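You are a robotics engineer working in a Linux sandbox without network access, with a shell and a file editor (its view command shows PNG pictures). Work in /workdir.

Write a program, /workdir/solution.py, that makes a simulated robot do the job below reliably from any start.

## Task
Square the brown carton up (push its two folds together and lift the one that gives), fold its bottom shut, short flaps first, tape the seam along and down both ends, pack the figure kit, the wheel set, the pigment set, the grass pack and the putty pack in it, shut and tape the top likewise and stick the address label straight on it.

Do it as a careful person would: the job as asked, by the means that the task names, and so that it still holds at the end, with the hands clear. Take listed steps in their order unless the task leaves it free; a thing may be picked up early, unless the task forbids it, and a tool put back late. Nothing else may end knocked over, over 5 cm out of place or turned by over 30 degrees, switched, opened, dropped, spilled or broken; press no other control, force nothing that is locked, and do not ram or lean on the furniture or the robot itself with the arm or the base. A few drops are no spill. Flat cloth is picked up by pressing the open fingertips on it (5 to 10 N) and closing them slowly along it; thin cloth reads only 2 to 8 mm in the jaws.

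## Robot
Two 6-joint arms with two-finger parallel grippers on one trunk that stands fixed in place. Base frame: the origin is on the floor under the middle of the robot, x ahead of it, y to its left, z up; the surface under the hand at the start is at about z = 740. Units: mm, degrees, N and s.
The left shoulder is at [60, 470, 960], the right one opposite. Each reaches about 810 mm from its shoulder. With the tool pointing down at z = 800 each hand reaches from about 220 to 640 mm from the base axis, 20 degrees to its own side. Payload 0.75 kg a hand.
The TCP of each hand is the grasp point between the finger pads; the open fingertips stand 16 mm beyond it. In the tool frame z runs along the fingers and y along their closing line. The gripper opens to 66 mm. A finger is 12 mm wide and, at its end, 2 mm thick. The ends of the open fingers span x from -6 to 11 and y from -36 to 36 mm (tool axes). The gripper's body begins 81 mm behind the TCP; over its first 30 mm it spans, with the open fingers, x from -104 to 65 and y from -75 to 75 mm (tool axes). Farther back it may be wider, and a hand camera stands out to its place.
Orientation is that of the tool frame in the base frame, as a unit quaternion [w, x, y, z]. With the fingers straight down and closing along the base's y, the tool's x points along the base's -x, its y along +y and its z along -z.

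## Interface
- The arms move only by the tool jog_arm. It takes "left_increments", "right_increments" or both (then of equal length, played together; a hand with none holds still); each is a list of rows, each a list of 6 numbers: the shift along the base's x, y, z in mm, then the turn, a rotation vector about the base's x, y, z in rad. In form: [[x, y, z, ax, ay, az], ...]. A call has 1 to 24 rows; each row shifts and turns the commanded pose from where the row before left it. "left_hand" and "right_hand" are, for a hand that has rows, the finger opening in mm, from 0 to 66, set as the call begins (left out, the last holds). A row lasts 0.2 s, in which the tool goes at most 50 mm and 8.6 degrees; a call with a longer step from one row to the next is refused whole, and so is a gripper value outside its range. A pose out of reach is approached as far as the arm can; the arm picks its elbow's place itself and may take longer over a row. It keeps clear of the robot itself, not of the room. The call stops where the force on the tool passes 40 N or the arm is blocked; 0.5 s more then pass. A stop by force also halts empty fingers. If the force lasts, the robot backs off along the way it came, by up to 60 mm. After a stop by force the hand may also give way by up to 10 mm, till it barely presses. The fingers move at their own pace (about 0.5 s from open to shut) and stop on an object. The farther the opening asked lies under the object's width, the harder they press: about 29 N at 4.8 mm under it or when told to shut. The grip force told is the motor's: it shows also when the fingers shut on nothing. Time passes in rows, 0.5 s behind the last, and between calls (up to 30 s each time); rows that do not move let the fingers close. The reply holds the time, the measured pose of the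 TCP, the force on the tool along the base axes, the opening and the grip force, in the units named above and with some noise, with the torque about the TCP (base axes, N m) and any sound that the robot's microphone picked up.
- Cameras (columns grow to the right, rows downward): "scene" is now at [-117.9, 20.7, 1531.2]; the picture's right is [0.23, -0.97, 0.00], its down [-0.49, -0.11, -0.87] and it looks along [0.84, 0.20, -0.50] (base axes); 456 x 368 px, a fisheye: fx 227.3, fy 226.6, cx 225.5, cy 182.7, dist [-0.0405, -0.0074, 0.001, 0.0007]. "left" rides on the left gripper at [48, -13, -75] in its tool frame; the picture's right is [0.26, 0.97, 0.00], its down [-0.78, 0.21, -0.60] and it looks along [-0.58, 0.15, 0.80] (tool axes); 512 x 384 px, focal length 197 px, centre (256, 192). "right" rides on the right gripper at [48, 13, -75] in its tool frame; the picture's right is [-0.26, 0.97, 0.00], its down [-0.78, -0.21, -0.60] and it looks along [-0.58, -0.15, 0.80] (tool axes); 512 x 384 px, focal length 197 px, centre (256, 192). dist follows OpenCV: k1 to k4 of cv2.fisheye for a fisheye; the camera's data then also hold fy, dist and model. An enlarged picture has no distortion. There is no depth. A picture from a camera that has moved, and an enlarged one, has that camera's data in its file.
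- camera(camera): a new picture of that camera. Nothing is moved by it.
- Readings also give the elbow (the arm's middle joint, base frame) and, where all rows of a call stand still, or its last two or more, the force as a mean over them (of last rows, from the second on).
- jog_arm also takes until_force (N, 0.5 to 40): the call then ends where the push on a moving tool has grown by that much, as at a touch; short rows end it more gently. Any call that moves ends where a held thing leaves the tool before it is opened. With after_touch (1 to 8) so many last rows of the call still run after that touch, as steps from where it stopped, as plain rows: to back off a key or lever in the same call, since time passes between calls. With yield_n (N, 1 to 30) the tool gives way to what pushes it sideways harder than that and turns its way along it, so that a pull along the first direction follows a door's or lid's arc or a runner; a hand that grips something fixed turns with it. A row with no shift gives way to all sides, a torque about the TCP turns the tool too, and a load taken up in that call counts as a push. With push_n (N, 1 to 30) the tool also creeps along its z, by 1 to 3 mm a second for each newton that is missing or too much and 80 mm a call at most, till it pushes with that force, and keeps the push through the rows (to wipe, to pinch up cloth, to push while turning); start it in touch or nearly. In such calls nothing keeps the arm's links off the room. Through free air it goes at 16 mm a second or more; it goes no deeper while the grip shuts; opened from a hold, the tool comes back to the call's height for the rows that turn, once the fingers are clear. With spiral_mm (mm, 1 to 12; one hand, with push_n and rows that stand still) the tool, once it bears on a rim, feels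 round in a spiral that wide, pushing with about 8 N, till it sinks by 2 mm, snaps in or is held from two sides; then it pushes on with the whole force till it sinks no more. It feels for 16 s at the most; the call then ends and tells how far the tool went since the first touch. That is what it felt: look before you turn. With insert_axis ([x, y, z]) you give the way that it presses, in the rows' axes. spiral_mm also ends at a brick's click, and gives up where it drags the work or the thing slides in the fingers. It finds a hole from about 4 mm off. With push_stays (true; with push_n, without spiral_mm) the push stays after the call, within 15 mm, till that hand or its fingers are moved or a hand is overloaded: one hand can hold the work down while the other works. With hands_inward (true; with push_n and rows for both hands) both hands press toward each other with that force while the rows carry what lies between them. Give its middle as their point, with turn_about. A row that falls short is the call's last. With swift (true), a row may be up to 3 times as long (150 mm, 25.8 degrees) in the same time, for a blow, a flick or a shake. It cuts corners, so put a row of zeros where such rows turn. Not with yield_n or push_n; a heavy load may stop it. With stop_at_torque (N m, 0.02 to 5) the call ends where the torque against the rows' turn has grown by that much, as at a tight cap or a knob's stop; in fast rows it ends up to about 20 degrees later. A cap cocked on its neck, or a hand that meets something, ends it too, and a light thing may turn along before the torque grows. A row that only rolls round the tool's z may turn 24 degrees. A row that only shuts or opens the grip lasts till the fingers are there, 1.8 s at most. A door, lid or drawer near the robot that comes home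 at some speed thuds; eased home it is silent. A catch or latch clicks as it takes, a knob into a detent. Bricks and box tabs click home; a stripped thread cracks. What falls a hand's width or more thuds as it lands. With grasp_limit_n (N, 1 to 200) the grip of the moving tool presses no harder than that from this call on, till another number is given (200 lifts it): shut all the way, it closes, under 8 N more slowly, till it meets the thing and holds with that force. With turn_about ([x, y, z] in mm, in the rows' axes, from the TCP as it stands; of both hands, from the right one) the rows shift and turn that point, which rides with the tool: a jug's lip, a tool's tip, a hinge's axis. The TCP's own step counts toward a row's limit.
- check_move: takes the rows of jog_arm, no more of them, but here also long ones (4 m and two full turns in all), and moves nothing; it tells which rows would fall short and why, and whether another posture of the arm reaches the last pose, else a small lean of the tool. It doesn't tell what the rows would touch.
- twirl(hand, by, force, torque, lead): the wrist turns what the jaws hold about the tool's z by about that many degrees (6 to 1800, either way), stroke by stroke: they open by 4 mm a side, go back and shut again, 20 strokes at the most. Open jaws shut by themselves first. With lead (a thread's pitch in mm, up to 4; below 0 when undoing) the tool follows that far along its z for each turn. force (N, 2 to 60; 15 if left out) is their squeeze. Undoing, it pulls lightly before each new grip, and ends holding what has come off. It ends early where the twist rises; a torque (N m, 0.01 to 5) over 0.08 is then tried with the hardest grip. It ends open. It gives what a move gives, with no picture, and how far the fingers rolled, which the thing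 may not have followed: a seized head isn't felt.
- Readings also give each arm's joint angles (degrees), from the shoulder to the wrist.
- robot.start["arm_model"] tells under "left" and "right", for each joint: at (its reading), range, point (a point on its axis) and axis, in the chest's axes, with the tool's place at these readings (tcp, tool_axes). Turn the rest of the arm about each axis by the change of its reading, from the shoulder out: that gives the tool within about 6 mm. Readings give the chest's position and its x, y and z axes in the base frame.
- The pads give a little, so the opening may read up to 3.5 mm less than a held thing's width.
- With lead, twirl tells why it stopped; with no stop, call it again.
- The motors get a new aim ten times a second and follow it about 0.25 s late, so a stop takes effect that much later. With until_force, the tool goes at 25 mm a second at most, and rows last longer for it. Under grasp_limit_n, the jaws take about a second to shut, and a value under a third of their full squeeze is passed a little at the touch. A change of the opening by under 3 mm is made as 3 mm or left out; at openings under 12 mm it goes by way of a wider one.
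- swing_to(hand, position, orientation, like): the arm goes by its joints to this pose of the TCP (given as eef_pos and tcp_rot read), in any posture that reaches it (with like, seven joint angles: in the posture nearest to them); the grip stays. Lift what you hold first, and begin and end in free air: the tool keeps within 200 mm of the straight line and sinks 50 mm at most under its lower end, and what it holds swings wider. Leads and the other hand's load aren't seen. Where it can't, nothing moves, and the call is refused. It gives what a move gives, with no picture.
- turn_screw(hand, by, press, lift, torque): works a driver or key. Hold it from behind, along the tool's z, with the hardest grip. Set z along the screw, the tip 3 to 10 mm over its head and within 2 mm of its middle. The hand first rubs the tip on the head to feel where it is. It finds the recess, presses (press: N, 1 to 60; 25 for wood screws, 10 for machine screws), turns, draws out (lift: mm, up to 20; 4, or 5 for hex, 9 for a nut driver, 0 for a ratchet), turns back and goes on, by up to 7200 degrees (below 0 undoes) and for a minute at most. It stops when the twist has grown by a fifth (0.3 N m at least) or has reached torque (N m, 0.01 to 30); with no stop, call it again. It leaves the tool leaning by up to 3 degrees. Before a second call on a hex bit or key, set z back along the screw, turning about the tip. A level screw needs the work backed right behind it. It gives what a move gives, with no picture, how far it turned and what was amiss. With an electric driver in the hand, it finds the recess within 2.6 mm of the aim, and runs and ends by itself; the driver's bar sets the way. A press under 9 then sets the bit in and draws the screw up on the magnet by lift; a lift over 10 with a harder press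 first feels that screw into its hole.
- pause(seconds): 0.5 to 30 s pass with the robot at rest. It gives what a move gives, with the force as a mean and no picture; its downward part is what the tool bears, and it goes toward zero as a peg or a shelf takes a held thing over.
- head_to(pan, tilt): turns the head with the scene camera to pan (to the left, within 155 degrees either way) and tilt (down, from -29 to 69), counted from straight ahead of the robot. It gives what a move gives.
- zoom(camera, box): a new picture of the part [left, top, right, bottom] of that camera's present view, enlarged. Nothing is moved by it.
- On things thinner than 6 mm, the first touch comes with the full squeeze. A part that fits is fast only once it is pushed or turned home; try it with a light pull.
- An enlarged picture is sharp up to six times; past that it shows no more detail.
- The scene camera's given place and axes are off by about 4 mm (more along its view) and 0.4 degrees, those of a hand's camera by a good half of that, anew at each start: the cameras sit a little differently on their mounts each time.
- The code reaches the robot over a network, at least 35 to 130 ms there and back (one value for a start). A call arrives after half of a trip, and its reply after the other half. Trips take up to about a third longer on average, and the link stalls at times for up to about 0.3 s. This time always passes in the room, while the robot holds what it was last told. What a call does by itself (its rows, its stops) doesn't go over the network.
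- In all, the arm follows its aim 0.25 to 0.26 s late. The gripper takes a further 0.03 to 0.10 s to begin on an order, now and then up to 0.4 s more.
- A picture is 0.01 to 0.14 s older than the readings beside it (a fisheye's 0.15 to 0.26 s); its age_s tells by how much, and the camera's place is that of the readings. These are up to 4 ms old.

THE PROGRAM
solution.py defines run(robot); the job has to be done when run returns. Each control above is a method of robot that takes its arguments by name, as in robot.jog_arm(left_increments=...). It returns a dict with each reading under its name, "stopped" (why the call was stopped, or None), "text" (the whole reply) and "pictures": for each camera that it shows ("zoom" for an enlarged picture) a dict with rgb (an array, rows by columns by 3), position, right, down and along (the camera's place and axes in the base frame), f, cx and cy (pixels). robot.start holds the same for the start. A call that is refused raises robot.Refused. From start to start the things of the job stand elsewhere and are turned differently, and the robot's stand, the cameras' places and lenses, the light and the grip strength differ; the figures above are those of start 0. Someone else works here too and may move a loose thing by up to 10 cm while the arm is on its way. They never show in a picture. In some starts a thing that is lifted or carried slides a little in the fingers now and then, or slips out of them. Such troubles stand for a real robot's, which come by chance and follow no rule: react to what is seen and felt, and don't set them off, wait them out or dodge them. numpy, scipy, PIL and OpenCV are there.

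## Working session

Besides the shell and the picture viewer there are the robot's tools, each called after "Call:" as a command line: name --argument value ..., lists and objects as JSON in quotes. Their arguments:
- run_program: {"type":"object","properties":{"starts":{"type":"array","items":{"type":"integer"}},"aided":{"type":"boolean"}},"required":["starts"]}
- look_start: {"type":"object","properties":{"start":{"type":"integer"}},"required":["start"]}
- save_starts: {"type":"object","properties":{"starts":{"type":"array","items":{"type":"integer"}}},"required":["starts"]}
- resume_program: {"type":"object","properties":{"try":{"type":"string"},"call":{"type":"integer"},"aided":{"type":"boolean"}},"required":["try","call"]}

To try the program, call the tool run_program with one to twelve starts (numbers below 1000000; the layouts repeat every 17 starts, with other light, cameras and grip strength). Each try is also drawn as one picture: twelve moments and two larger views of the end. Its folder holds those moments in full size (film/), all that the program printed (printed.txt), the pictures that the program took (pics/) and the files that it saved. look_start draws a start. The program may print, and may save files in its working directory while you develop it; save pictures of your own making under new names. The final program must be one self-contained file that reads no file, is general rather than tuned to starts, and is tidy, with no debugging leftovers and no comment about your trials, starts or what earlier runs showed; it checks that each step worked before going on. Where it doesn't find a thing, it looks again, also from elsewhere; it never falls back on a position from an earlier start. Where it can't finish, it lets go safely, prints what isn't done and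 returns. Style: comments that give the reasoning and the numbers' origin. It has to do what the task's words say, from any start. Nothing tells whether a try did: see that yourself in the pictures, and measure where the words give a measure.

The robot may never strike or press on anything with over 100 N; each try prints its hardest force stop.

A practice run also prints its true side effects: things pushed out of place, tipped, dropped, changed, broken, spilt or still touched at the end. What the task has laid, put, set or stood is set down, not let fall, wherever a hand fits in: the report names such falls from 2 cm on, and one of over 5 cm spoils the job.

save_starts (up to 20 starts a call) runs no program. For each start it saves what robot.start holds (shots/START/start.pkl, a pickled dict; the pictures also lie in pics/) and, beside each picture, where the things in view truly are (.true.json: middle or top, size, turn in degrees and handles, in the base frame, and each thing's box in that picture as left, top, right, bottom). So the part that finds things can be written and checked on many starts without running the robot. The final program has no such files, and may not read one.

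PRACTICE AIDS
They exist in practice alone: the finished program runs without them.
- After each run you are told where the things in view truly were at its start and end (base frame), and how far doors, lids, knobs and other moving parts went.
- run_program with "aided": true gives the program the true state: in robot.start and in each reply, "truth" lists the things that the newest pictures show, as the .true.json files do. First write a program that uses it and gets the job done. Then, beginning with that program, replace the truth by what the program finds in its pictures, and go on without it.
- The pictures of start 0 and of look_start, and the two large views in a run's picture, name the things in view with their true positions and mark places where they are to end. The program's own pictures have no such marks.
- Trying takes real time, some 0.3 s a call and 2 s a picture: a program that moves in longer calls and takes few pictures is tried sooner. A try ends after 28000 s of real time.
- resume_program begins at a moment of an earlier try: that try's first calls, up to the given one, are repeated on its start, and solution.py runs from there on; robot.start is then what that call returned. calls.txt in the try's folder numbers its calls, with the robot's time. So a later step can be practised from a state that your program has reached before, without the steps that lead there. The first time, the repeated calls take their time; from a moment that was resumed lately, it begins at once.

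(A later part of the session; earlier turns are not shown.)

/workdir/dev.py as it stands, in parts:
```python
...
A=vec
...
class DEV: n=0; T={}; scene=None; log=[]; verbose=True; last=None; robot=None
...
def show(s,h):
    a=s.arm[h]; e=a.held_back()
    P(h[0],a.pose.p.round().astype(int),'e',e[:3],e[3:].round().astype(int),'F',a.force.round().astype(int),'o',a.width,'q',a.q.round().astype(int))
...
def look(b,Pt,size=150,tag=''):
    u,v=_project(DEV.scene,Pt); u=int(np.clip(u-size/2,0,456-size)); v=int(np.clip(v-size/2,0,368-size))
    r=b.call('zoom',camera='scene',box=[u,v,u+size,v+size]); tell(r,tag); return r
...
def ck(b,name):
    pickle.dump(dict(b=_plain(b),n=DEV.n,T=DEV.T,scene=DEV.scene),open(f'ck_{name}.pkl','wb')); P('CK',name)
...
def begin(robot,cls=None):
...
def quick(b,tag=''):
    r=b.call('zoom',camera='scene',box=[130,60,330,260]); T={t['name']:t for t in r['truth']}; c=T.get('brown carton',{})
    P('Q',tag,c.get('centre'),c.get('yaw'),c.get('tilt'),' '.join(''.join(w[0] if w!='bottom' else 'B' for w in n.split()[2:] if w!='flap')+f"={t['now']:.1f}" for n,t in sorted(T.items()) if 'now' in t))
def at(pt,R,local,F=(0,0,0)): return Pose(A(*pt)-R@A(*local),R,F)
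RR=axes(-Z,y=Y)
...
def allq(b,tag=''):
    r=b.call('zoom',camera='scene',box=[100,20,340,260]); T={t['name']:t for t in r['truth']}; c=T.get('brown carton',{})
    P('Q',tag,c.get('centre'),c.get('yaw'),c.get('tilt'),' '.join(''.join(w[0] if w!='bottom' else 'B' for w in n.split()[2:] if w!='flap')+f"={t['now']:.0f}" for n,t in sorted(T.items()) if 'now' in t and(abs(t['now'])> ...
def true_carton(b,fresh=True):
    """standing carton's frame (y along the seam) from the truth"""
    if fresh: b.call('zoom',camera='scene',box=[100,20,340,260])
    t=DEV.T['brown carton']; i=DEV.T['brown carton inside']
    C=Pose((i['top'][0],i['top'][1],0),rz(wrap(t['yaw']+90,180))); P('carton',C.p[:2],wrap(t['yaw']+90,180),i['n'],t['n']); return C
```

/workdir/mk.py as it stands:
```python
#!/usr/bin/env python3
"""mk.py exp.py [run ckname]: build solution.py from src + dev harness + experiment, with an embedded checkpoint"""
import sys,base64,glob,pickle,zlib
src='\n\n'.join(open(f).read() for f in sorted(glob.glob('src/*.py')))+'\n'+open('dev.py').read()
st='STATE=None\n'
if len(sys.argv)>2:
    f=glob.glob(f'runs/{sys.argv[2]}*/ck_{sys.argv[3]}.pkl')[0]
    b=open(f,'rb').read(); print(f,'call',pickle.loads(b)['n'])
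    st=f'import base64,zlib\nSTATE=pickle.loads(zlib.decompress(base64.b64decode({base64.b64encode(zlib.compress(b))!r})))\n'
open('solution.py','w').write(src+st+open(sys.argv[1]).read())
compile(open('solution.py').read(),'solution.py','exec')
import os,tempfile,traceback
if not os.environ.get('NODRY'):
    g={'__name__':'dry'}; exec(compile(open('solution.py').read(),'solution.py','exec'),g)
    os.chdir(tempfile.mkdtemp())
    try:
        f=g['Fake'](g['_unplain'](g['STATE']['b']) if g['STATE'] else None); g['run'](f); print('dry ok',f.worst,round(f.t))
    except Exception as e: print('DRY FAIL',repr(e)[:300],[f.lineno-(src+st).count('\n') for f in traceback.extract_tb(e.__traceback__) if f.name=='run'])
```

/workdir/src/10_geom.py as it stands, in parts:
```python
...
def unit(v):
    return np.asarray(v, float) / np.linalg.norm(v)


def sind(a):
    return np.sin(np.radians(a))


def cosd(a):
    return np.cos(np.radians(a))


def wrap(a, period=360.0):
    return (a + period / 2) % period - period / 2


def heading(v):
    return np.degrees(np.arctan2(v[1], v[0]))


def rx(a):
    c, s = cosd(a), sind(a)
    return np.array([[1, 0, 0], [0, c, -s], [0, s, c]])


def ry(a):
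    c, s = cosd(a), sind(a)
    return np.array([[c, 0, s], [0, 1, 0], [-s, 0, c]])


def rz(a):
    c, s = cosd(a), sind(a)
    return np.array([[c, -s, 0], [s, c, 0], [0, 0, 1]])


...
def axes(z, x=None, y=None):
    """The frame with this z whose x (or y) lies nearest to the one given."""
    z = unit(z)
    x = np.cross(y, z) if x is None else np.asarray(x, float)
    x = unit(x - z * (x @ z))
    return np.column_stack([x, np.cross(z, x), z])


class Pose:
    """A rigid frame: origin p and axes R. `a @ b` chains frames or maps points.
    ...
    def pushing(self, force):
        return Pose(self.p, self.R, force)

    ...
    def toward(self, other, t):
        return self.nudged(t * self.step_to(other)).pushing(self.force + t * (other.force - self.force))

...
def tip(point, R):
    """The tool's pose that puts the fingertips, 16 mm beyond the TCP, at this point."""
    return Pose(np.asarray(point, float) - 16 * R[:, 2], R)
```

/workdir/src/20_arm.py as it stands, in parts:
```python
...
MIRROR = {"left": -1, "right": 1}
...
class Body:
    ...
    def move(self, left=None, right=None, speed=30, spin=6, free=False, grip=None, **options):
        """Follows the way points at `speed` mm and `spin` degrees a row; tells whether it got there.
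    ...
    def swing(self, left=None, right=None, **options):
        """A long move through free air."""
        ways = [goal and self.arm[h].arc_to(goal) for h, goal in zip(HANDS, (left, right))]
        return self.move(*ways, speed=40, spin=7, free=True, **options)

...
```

```bash
cd /workdir
cat > lib1.py <<'E'
TP=A(2.5,0,16)
def clamp(C,gap=0,F=0,up=12,roll=0):
    o={}
    for h,m in MIRROR.items():
        Rt=ry(roll)@rx(m*(90-up*cosd(roll)))@rz(-90*m)@RR
        o[h]=(C@at((0,-m*(113.5+gap+5*abs(sind(up*cosd(roll)))),0),Rt,TP)).pushing(m*F*C.R[:,1])
    return o
def corners(C,sx,gap=0,F=0):
    """C on the top face; left takes the corner (sx*78.5, +113.5)"""
    o={}
    for h,m in MIRROR.items():
        c=-m*A(sx*78.5,113.5,0); out=-m*unit(A(sx,1,0))
        T=C@tip(c+(gap-48.4)*out-28*Z,axes(-Z,x=-out)); o[h]=T.pushing(-F*C.R@unit(c))
    return o
def both(l): return dict(left=[o['left'] for o in l],right=[o['right'] for o in l])
def tc(b,guess):
    if type(b.robot).__name__=='Fake': return guess
    C=true_carton(b); a=heading(guess.R[:,0]); return Pose((*C.p[:2],guess.p[2]),rz(a+wrap(heading(C.R[:,0])-a,180)))
def slide(b,C,D,sx):
    b.swing(**corners(C+50*Z,sx,18),grip={'left':66,'right':66})
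    b.move(**both([corners(C,sx,18),corners(C,sx,0),corners(C,sx,0,3)]),speed=8); show(b,'left'); show(b,'right')
    b.move(**both([corners(C.toward(D,t),sx,0,3) for t in np.linspace(0,1,19)[1:]]),speed=15,spin=5); show(b,'left'); show(b,'right')
    b.move(**both([corners(D,sx,0),corners(D,sx,12),corners(D+50*Z,sx,15)]),speed=15)
E
cat lib1.py > e1.py; cat >> e1.py <<'E'
def run(robot):
    b=begin(robot); L,R=b.arm['left'],b.arm['right']; DEV.verbose=False
    C=Pose((327,-40,908),rz(4))
    b.move(left=L.goal+A(0,30,20),right=R.goal+A(0,-30,20))
    slide(b,C,Pose((325,-40,908),rz(-30)),-1); C=tc(b,Pose((325,-40,908),rz(-30)))
    slide(b,C,Pose((325,-60,908),rz(0)),-1); C=tc(b,Pose((325,-60,850)))
    b.swing(**clamp(C+90*Z,35)); b.move(**clamp(C+8*Z,20,up=20),free=True)
    b.move(**both([clamp(C+8*Z,0,up=20),clamp(C+8*Z,0,7,up=20)]),speed=6); b.move(**clamp(C+28*Z,0,7,up=20),speed=4); quick(b,'20'); 
    b.move(**both([clamp(C+8*Z,0,7,up=20),clamp(C+8*Z,8,0,up=20)]),speed=5); C=tc(b,C)
    b.move(**both([clamp(C+8*Z,0),clamp(C+8*Z,0,7)]),speed=6); show(b,'left'); show(b,'right')
    D=Pose((335,-60,905))
    b.move(**clamp(D,0,7),speed=10); allq(b); show(b,'left'); show(b,'right')
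    for r0,r1 in((0,-90),(-90,-180)):
        b.move(**both([clamp(D,0,7,roll=r) for r in np.linspace(r0,r1,10)[1:]]),speed=15,spin=6); show(b,'left'); show(b,'right'); look(b,D.p,200)
    E=Pose((335,-60,792))
    b.move(**clamp(E,0,7,up=15,roll=-180),speed=8); allq(b); show(b,'left'); show(b,'right')
    b.move(**both([clamp(E,0,0,up=15,roll=-180),clamp(E+10*Z,15,0,up=20,roll=-180),clamp(E+150*Z,50,0,up=40,roll=-180)]),speed=12); allq(b); look(b,D.p,200); ck(b,'a')
E
python3 mk.py e1.py 060 a
```

```text
runs/060_start0/ck_a.pkl call 235
DRY FAIL Trouble("the left hand can't reach [298.  46. 896.] [  60.7   29.8   78.5   -0.    71.7 -175.4]") [28]
```

```bash
cd /workdir; ls; wc -l src/* *.py
```

```text
L
S
cal.py
cal2.py
col.py
dev.py
e1.py
e2.py
e3.py
env.py
lib0.py
lib1.py
mk.py
mos.py
pics
runs
shots
solution.py
src
start0
t.py
v
vw.py
  109 src/10_geom.py
  175 src/20_arm.py
   39 cal.py
   47 cal2.py
   51 col.py
  132 dev.py
   40 e1.py
   19 e2.py
   19 e3.py
    4 env.py
  134 lib0.py
   23 lib1.py
   18 mk.py
   15 mos.py
  461 solution.py
   40 t.py
   21 vw.py
 1347 total
```

```bash
cd /workdir; cat src/10_geom.py src/20_arm.py
```

```text
import cv2
import numpy as np
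from scipy import ndimage
from scipy.optimize import least_squares
from scipy.spatial.transform import Rotation

X, Y, Z = np.eye(3)
HANDS = ("left", "right")


class Trouble(Exception):
    """A step can't be finished; the message tells which."""


# ---------------------------------------------------------------- geometry

def vec(*v):
    return np.array(v, float)


def unit(v):
    return np.asarray(v, float) / np.linalg.norm(v)


def sind(a):
    return np.sin(np.radians(a))


def cosd(a):
    return np.cos(np.radians(a))


def wrap(a, period=360.0):
    return (a + period / 2) % period - period / 2


def heading(v):
    return np.degrees(np.arctan2(v[1], v[0]))


def rx(a):
    c, s = cosd(a), sind(a)
    return np.array([[1, 0, 0], [0, c, -s], [0, s, c]])


def ry(a):
    c, s = cosd(a), sind(a)
    return np.array([[c, 0, s], [0, 1, 0], [-s, 0, c]])


def rz(a):
    c, s = cosd(a), sind(a)
    return np.array([[c, -s, 0], [s, c, 0], [0, 0, 1]])


def turn(rotvec):
    """The rotation matrix of a rotation vector in degrees."""
    return cv2.Rodrigues(np.radians(np.asarray(rotvec, float)))[0]


def turn_of(R):
    return np.degrees(Rotation.from_matrix(R).as_rotvec())


def axes(z, x=None, y=None):
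    """The frame with this z whose x (or y) lies nearest to the one given."""
    z = unit(z)
    x = np.cross(y, z) if x is None else np.asarray(x, float)
    x = unit(x - z * (x @ z))
    return np.column_stack([x, np.cross(z, x), z])


class Pose:
    """A rigid frame: origin p and axes R. `a @ b` chains frames or maps points.

    As a way point of a tool it also tells with what force (N) the fingertips push there.
    """

    def __init__(self, p=(0, 0, 0), R=np.eye(3), force=(0, 0, 0)):
        self.p, self.R, self.force = np.array(p, float), np.array(R, float), np.array(force, float)

    def __matmul__(self, other):
        if isinstance(other, Pose):
            return Pose(self.p + self.R @ other.p, self.R @ other.R)
        return np.asarray(other, float) @ self.R.T + self.p

    def __add__(self, shift):
        return Pose(self.p + shift, self.R, self.force)

    def pushing(self, force):
        return Pose(self.p, self.R, force)

    def inv(self):
        return Pose(-self.R.T @ self.p, self.R.T)

    def toward(self, other, t):
        return self.nudged(t * self.step_to(other)).pushing(self.force + t * (other.force - self.force))

    def nudged(self, step):
        """Shifted by step[:3] (mm) and turned by step[3:] (degrees), both in the outer axes."""
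        return Pose(self.p + step[:3], turn(step[3:]) @ self.R)

    def step_to(self, other):
        return np.r_[other.p - self.p, turn_of(other.R @ self.R.T)]


def tip(point, R):
    """The tool's pose that puts the fingertips, 16 mm beyond the TCP, at this point."""
    return Pose(np.asarray(point, float) - 16 * R[:, 2], R)
# ---------------------------------------------------------------- the arms

# Link lengths, the upper arm's bend and the joint ranges follow from robot.start["arm_model"].
UPPER_ARM, FOREARM, WRIST, BEND = 305.9, 300.0, 200.0, 11.3
Q_MIN, Q_MAX = vec(-175, -104, 2, -175, -105, -175), vec(175, 70, 178, 175, 126, 175)
MIRROR = {"left": -1, "right": 1}
TOOL_AT_ZERO = np.column_stack([-Z, Y, X])
# By so many degrees a soft joint trails its command (friction) and sags per 300 mm of lever.
FRICTION = vec(0.20, 0.52, 0.45, 0.23, 0.25, 0.18)
SAG = vec(0, 0.58, 0.45, 1.05, 0.3, 0)
STIFFNESS = vec(1200, 6700, 5700, 1600, 3500, 300)      # N mm a degree


def shoulder(hand):
    return vec(60, -470 * MIRROR[hand], 960)


def links(hand, q):
    """Elbow, wrist, the tool's pose and the six joints' axes at the joint angles q."""
    m = MIRROR[hand]
    base = rz(m * q[0])
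    elbow = shoulder(hand) + UPPER_ARM * base @ vec(sind(q[1] + BEND), 0, cosd(q[1] + BEND))
    fore = base @ ry(q[1] + q[2] - 90) @ rx(m * q[3])
    wrist = elbow + FOREARM * fore[:, 0]
    R = fore @ ry(q[4]) @ rx(m * q[5]) @ TOOL_AT_ZERO
    spin = np.array([m * Z, base[:, 1], base[:, 1], m * fore[:, 0], fore[:, 1], m * R[:, 2]])
    return elbow, wrist, Pose(wrist + WRIST * R[:, 2], R), spin


def forward(hand, q):
    return links(hand, q)[2]


def torques(hand, q, force, beyond_wrist=WRIST + 16):
    """The joints' torques (N mm) that make a point on the tool's axis push with this force."""
    elbow, wrist, tool, spin = links(hand, q)
    pivots = np.array([shoulder(hand)] * 2 + [elbow] + [wrist] * 3)
    return np.cross(spin, wrist + beyond_wrist * tool.R[:, 2] - pivots) @ force


def gravity_levers(hand, q):
    """How far the hand's weight, 134 mm beyond the wrist, turns each joint, per 300 mm."""
    return torques(hand, q, -Z, 134) / 300


def inverse(hand, pose, near=None):
    """Joint angles for a tool pose: of the wrist's two postures the one nearer to `near`."""
    m = MIRROR[hand]
    d = pose.p - WRIST * pose.R[:, 2] - shoulder(hand)
    reach = np.linalg.norm(d)
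    if not 100 < reach < UPPER_ARM + FOREARM - 2:
        return None
    rise = np.degrees(np.arcsin(d[2] / reach))
    lift, drop = (np.degrees(np.arccos((a * a + reach * reach - b * b) / (2 * a * reach)))
                  for a, b in ((UPPER_ARM, FOREARM), (FOREARM, UPPER_ARM)))
    lean, pitch = 90 - rise - lift - BEND, drop - rise
    M = (rz(heading(d)) @ ry(pitch)).T @ pose.R @ TOOL_AT_ZERO.T
    bend = np.degrees(np.arccos(np.clip(M[0, 0], -1, 1)))
    roll, spin = heading([-M[2, 0], M[1, 0]]), heading([M[0, 2], M[0, 1]])
    both = [vec(m * heading(d), lean, pitch + 90 - lean, m * wrap(roll + k), s * bend, m * wrap(spin + k))
            for k, s in ((0, 1), (180, -1))]
    return both[0] if near is None else min(both, key=lambda q: np.abs(q - near).sum())


def slack(q):
    """Degrees to the nearest joint limit; below zero the pose is out of reach."""
    return -90.0 if q is None else min((q - Q_MIN).min(), (Q_MAX - q).min())


class Arm:
    """Turns wanted tool poses into commands that lead the soft joints by their lag."""

    def __init__(self, hand, reading):
        self.hand = hand
        self.offset = np.zeros(6)   # true joint angles less the ones read
        self.trim = np.zeros(6)     # what is left of the lag, learnt in free air
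        self.read(reading)
        self.restart()

    def restart(self):
        """At the start and after a stop the robot's command is the one that holds the tool where it is."""
        self.drag = np.zeros(6)     # the way each joint last moved, -1 to 1
        self.q_goal = self.q
        self.sent = self.command(self.pose)
        self.drag[:] = 0

    def read(self, reading):
        self.q = np.array(reading[self.hand + "_joint angles"], float)[[0, 1, 3, 4, 5, 6]] + self.offset
        self.pose = forward(self.hand, self.q)
        self.force = np.array(reading[self.hand + "_wrist_force"], float)
        self.width = reading[self.hand + "_opening"]

    def recalibrate(self, change):
        self.offset, self.q, self.q_goal = self.offset + change, self.q + change, self.q_goal + change
        self.pose, self.goal = forward(self.hand, self.q), forward(self.hand, self.q_goal)

    def command(self, goal):
        q = inverse(self.hand, goal, self.q_goal)
        if slack(q) < 1.5:
            raise Trouble(f"the {self.hand} hand can't reach {np.round(goal.p)} {q}")
        self.drag = np.clip(self.drag + (q - self.q_goal) / 0.15, -1, 1)
        self.goal, self.q_goal = goal, q
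        led = q - self.offset + FRICTION * self.drag - SAG * gravity_levers(self.hand, q)
        led += torques(self.hand, q, goal.force) / STIFFNESS
        return forward(self.hand, led).nudged(self.trim)

    def held_back(self):
        """The step by which the tool is off its goal: in free air about nothing."""
        return self.goal.step_to(self.pose)

    def arc_to(self, goal, steps=10):
        """Way points that turn the joints evenly, which keeps the wrist off its limits."""
        q = inverse(self.hand, goal)
        if slack(q) < 1.5:
            raise Trouble(f"the {self.hand} hand can't reach {np.round(goal.p)} {q}")
        return [forward(self.hand, self.q_goal + t * (q - self.q_goal)) for t in np.linspace(0, 1, steps + 1)[1:]]


class Body:
    """The robot's two arms, moved singly or together along way points."""

    def __init__(self, robot):
        self.robot = robot
        self.arm = {hand: Arm(hand, robot.start) for hand in HANDS}

    def call(self, tool, **args):
        reply = getattr(self.robot, tool)(**args)
        if "left_eef_pos" in reply:
            for arm in self.arm.values():
                arm.read(reply)
        return reply

    def move(self, left=None, right=None, speed=30, spin=6, free=False, grip=None, **options):
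        """Follows the way points at `speed` mm and `spin` degrees a row; tells whether it got there.

        With `free` nothing is touched at the end, so what lag is left there corrects later moves.
        """
        ways = {h: w if isinstance(w, list) else [w] for h, w in zip(HANDS, (left, right)) if w is not None}
        poses = {h: [] for h in ways}
        for i in range(max(map(len, ways.values()))):
            legs = {h: (poses[h][-1] if i else self.arm[h].goal, w[min(i, len(w) - 1)]) for h, w in ways.items()}
            steps = [a.step_to(b) for a, b in legs.values()]
            n = max(max(np.linalg.norm(s[:3]) / speed, np.linalg.norm(s[3:]) / spin, 0.5) for s in steps)
            n = int(np.ceil(max(n, *(np.linalg.norm(b.force - a.force) / 3 for a, b in legs.values())) - 1e-6))
            for h, (a, b) in legs.items():
                poses[h] += [a.toward(b, k / n) for k in range(1, n + 1)]
        for first in range(0, len(poses[h]), 24):
            args = {h + "_hand": o for h, o in (grip or {}).items()}
            for h in ways:
                arm, rows = self.arm[h], []
                for goal in poses[h][first:first + 24]:
                    step = arm.sent.step_to(arm.command(goal))
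                    step[:3] *= min(1, 49.5 / (np.linalg.norm(step[:3]) + 1e-9))
                    step[3:] *= min(1, 8.5 / (np.linalg.norm(step[3:]) + 1e-9))
                    arm.sent = arm.sent.nudged(step)
                    rows.append([*step[:3], *np.radians(step[3:])])
                args[h + "_increments"] = rows
            reply = self.call("jog_arm", **args, **options)
            if reply["stopped"] or "out of reach" in reply["text"]:
                for h in ways:
                    self.arm[h].restart()
                return False
        if free:
            for h in ways:
                self.arm[h].trim -= 0.5 * self.arm[h].held_back()
        return True

    def swing(self, left=None, right=None, **options):
        """A long move through free air."""
        ways = [goal and self.arm[h].arc_to(goal) for h, goal in zip(HANDS, (left, right))]
        return self.move(*ways, speed=40, spin=7, free=True, **options)

    def grip(self, hand, opening, rows=3, **options):
        self.call("jog_arm", **{hand + "_increments": [[0] * 6] * rows, hand + "_hand": opening}, **options)
        return self.arm[hand].width
```

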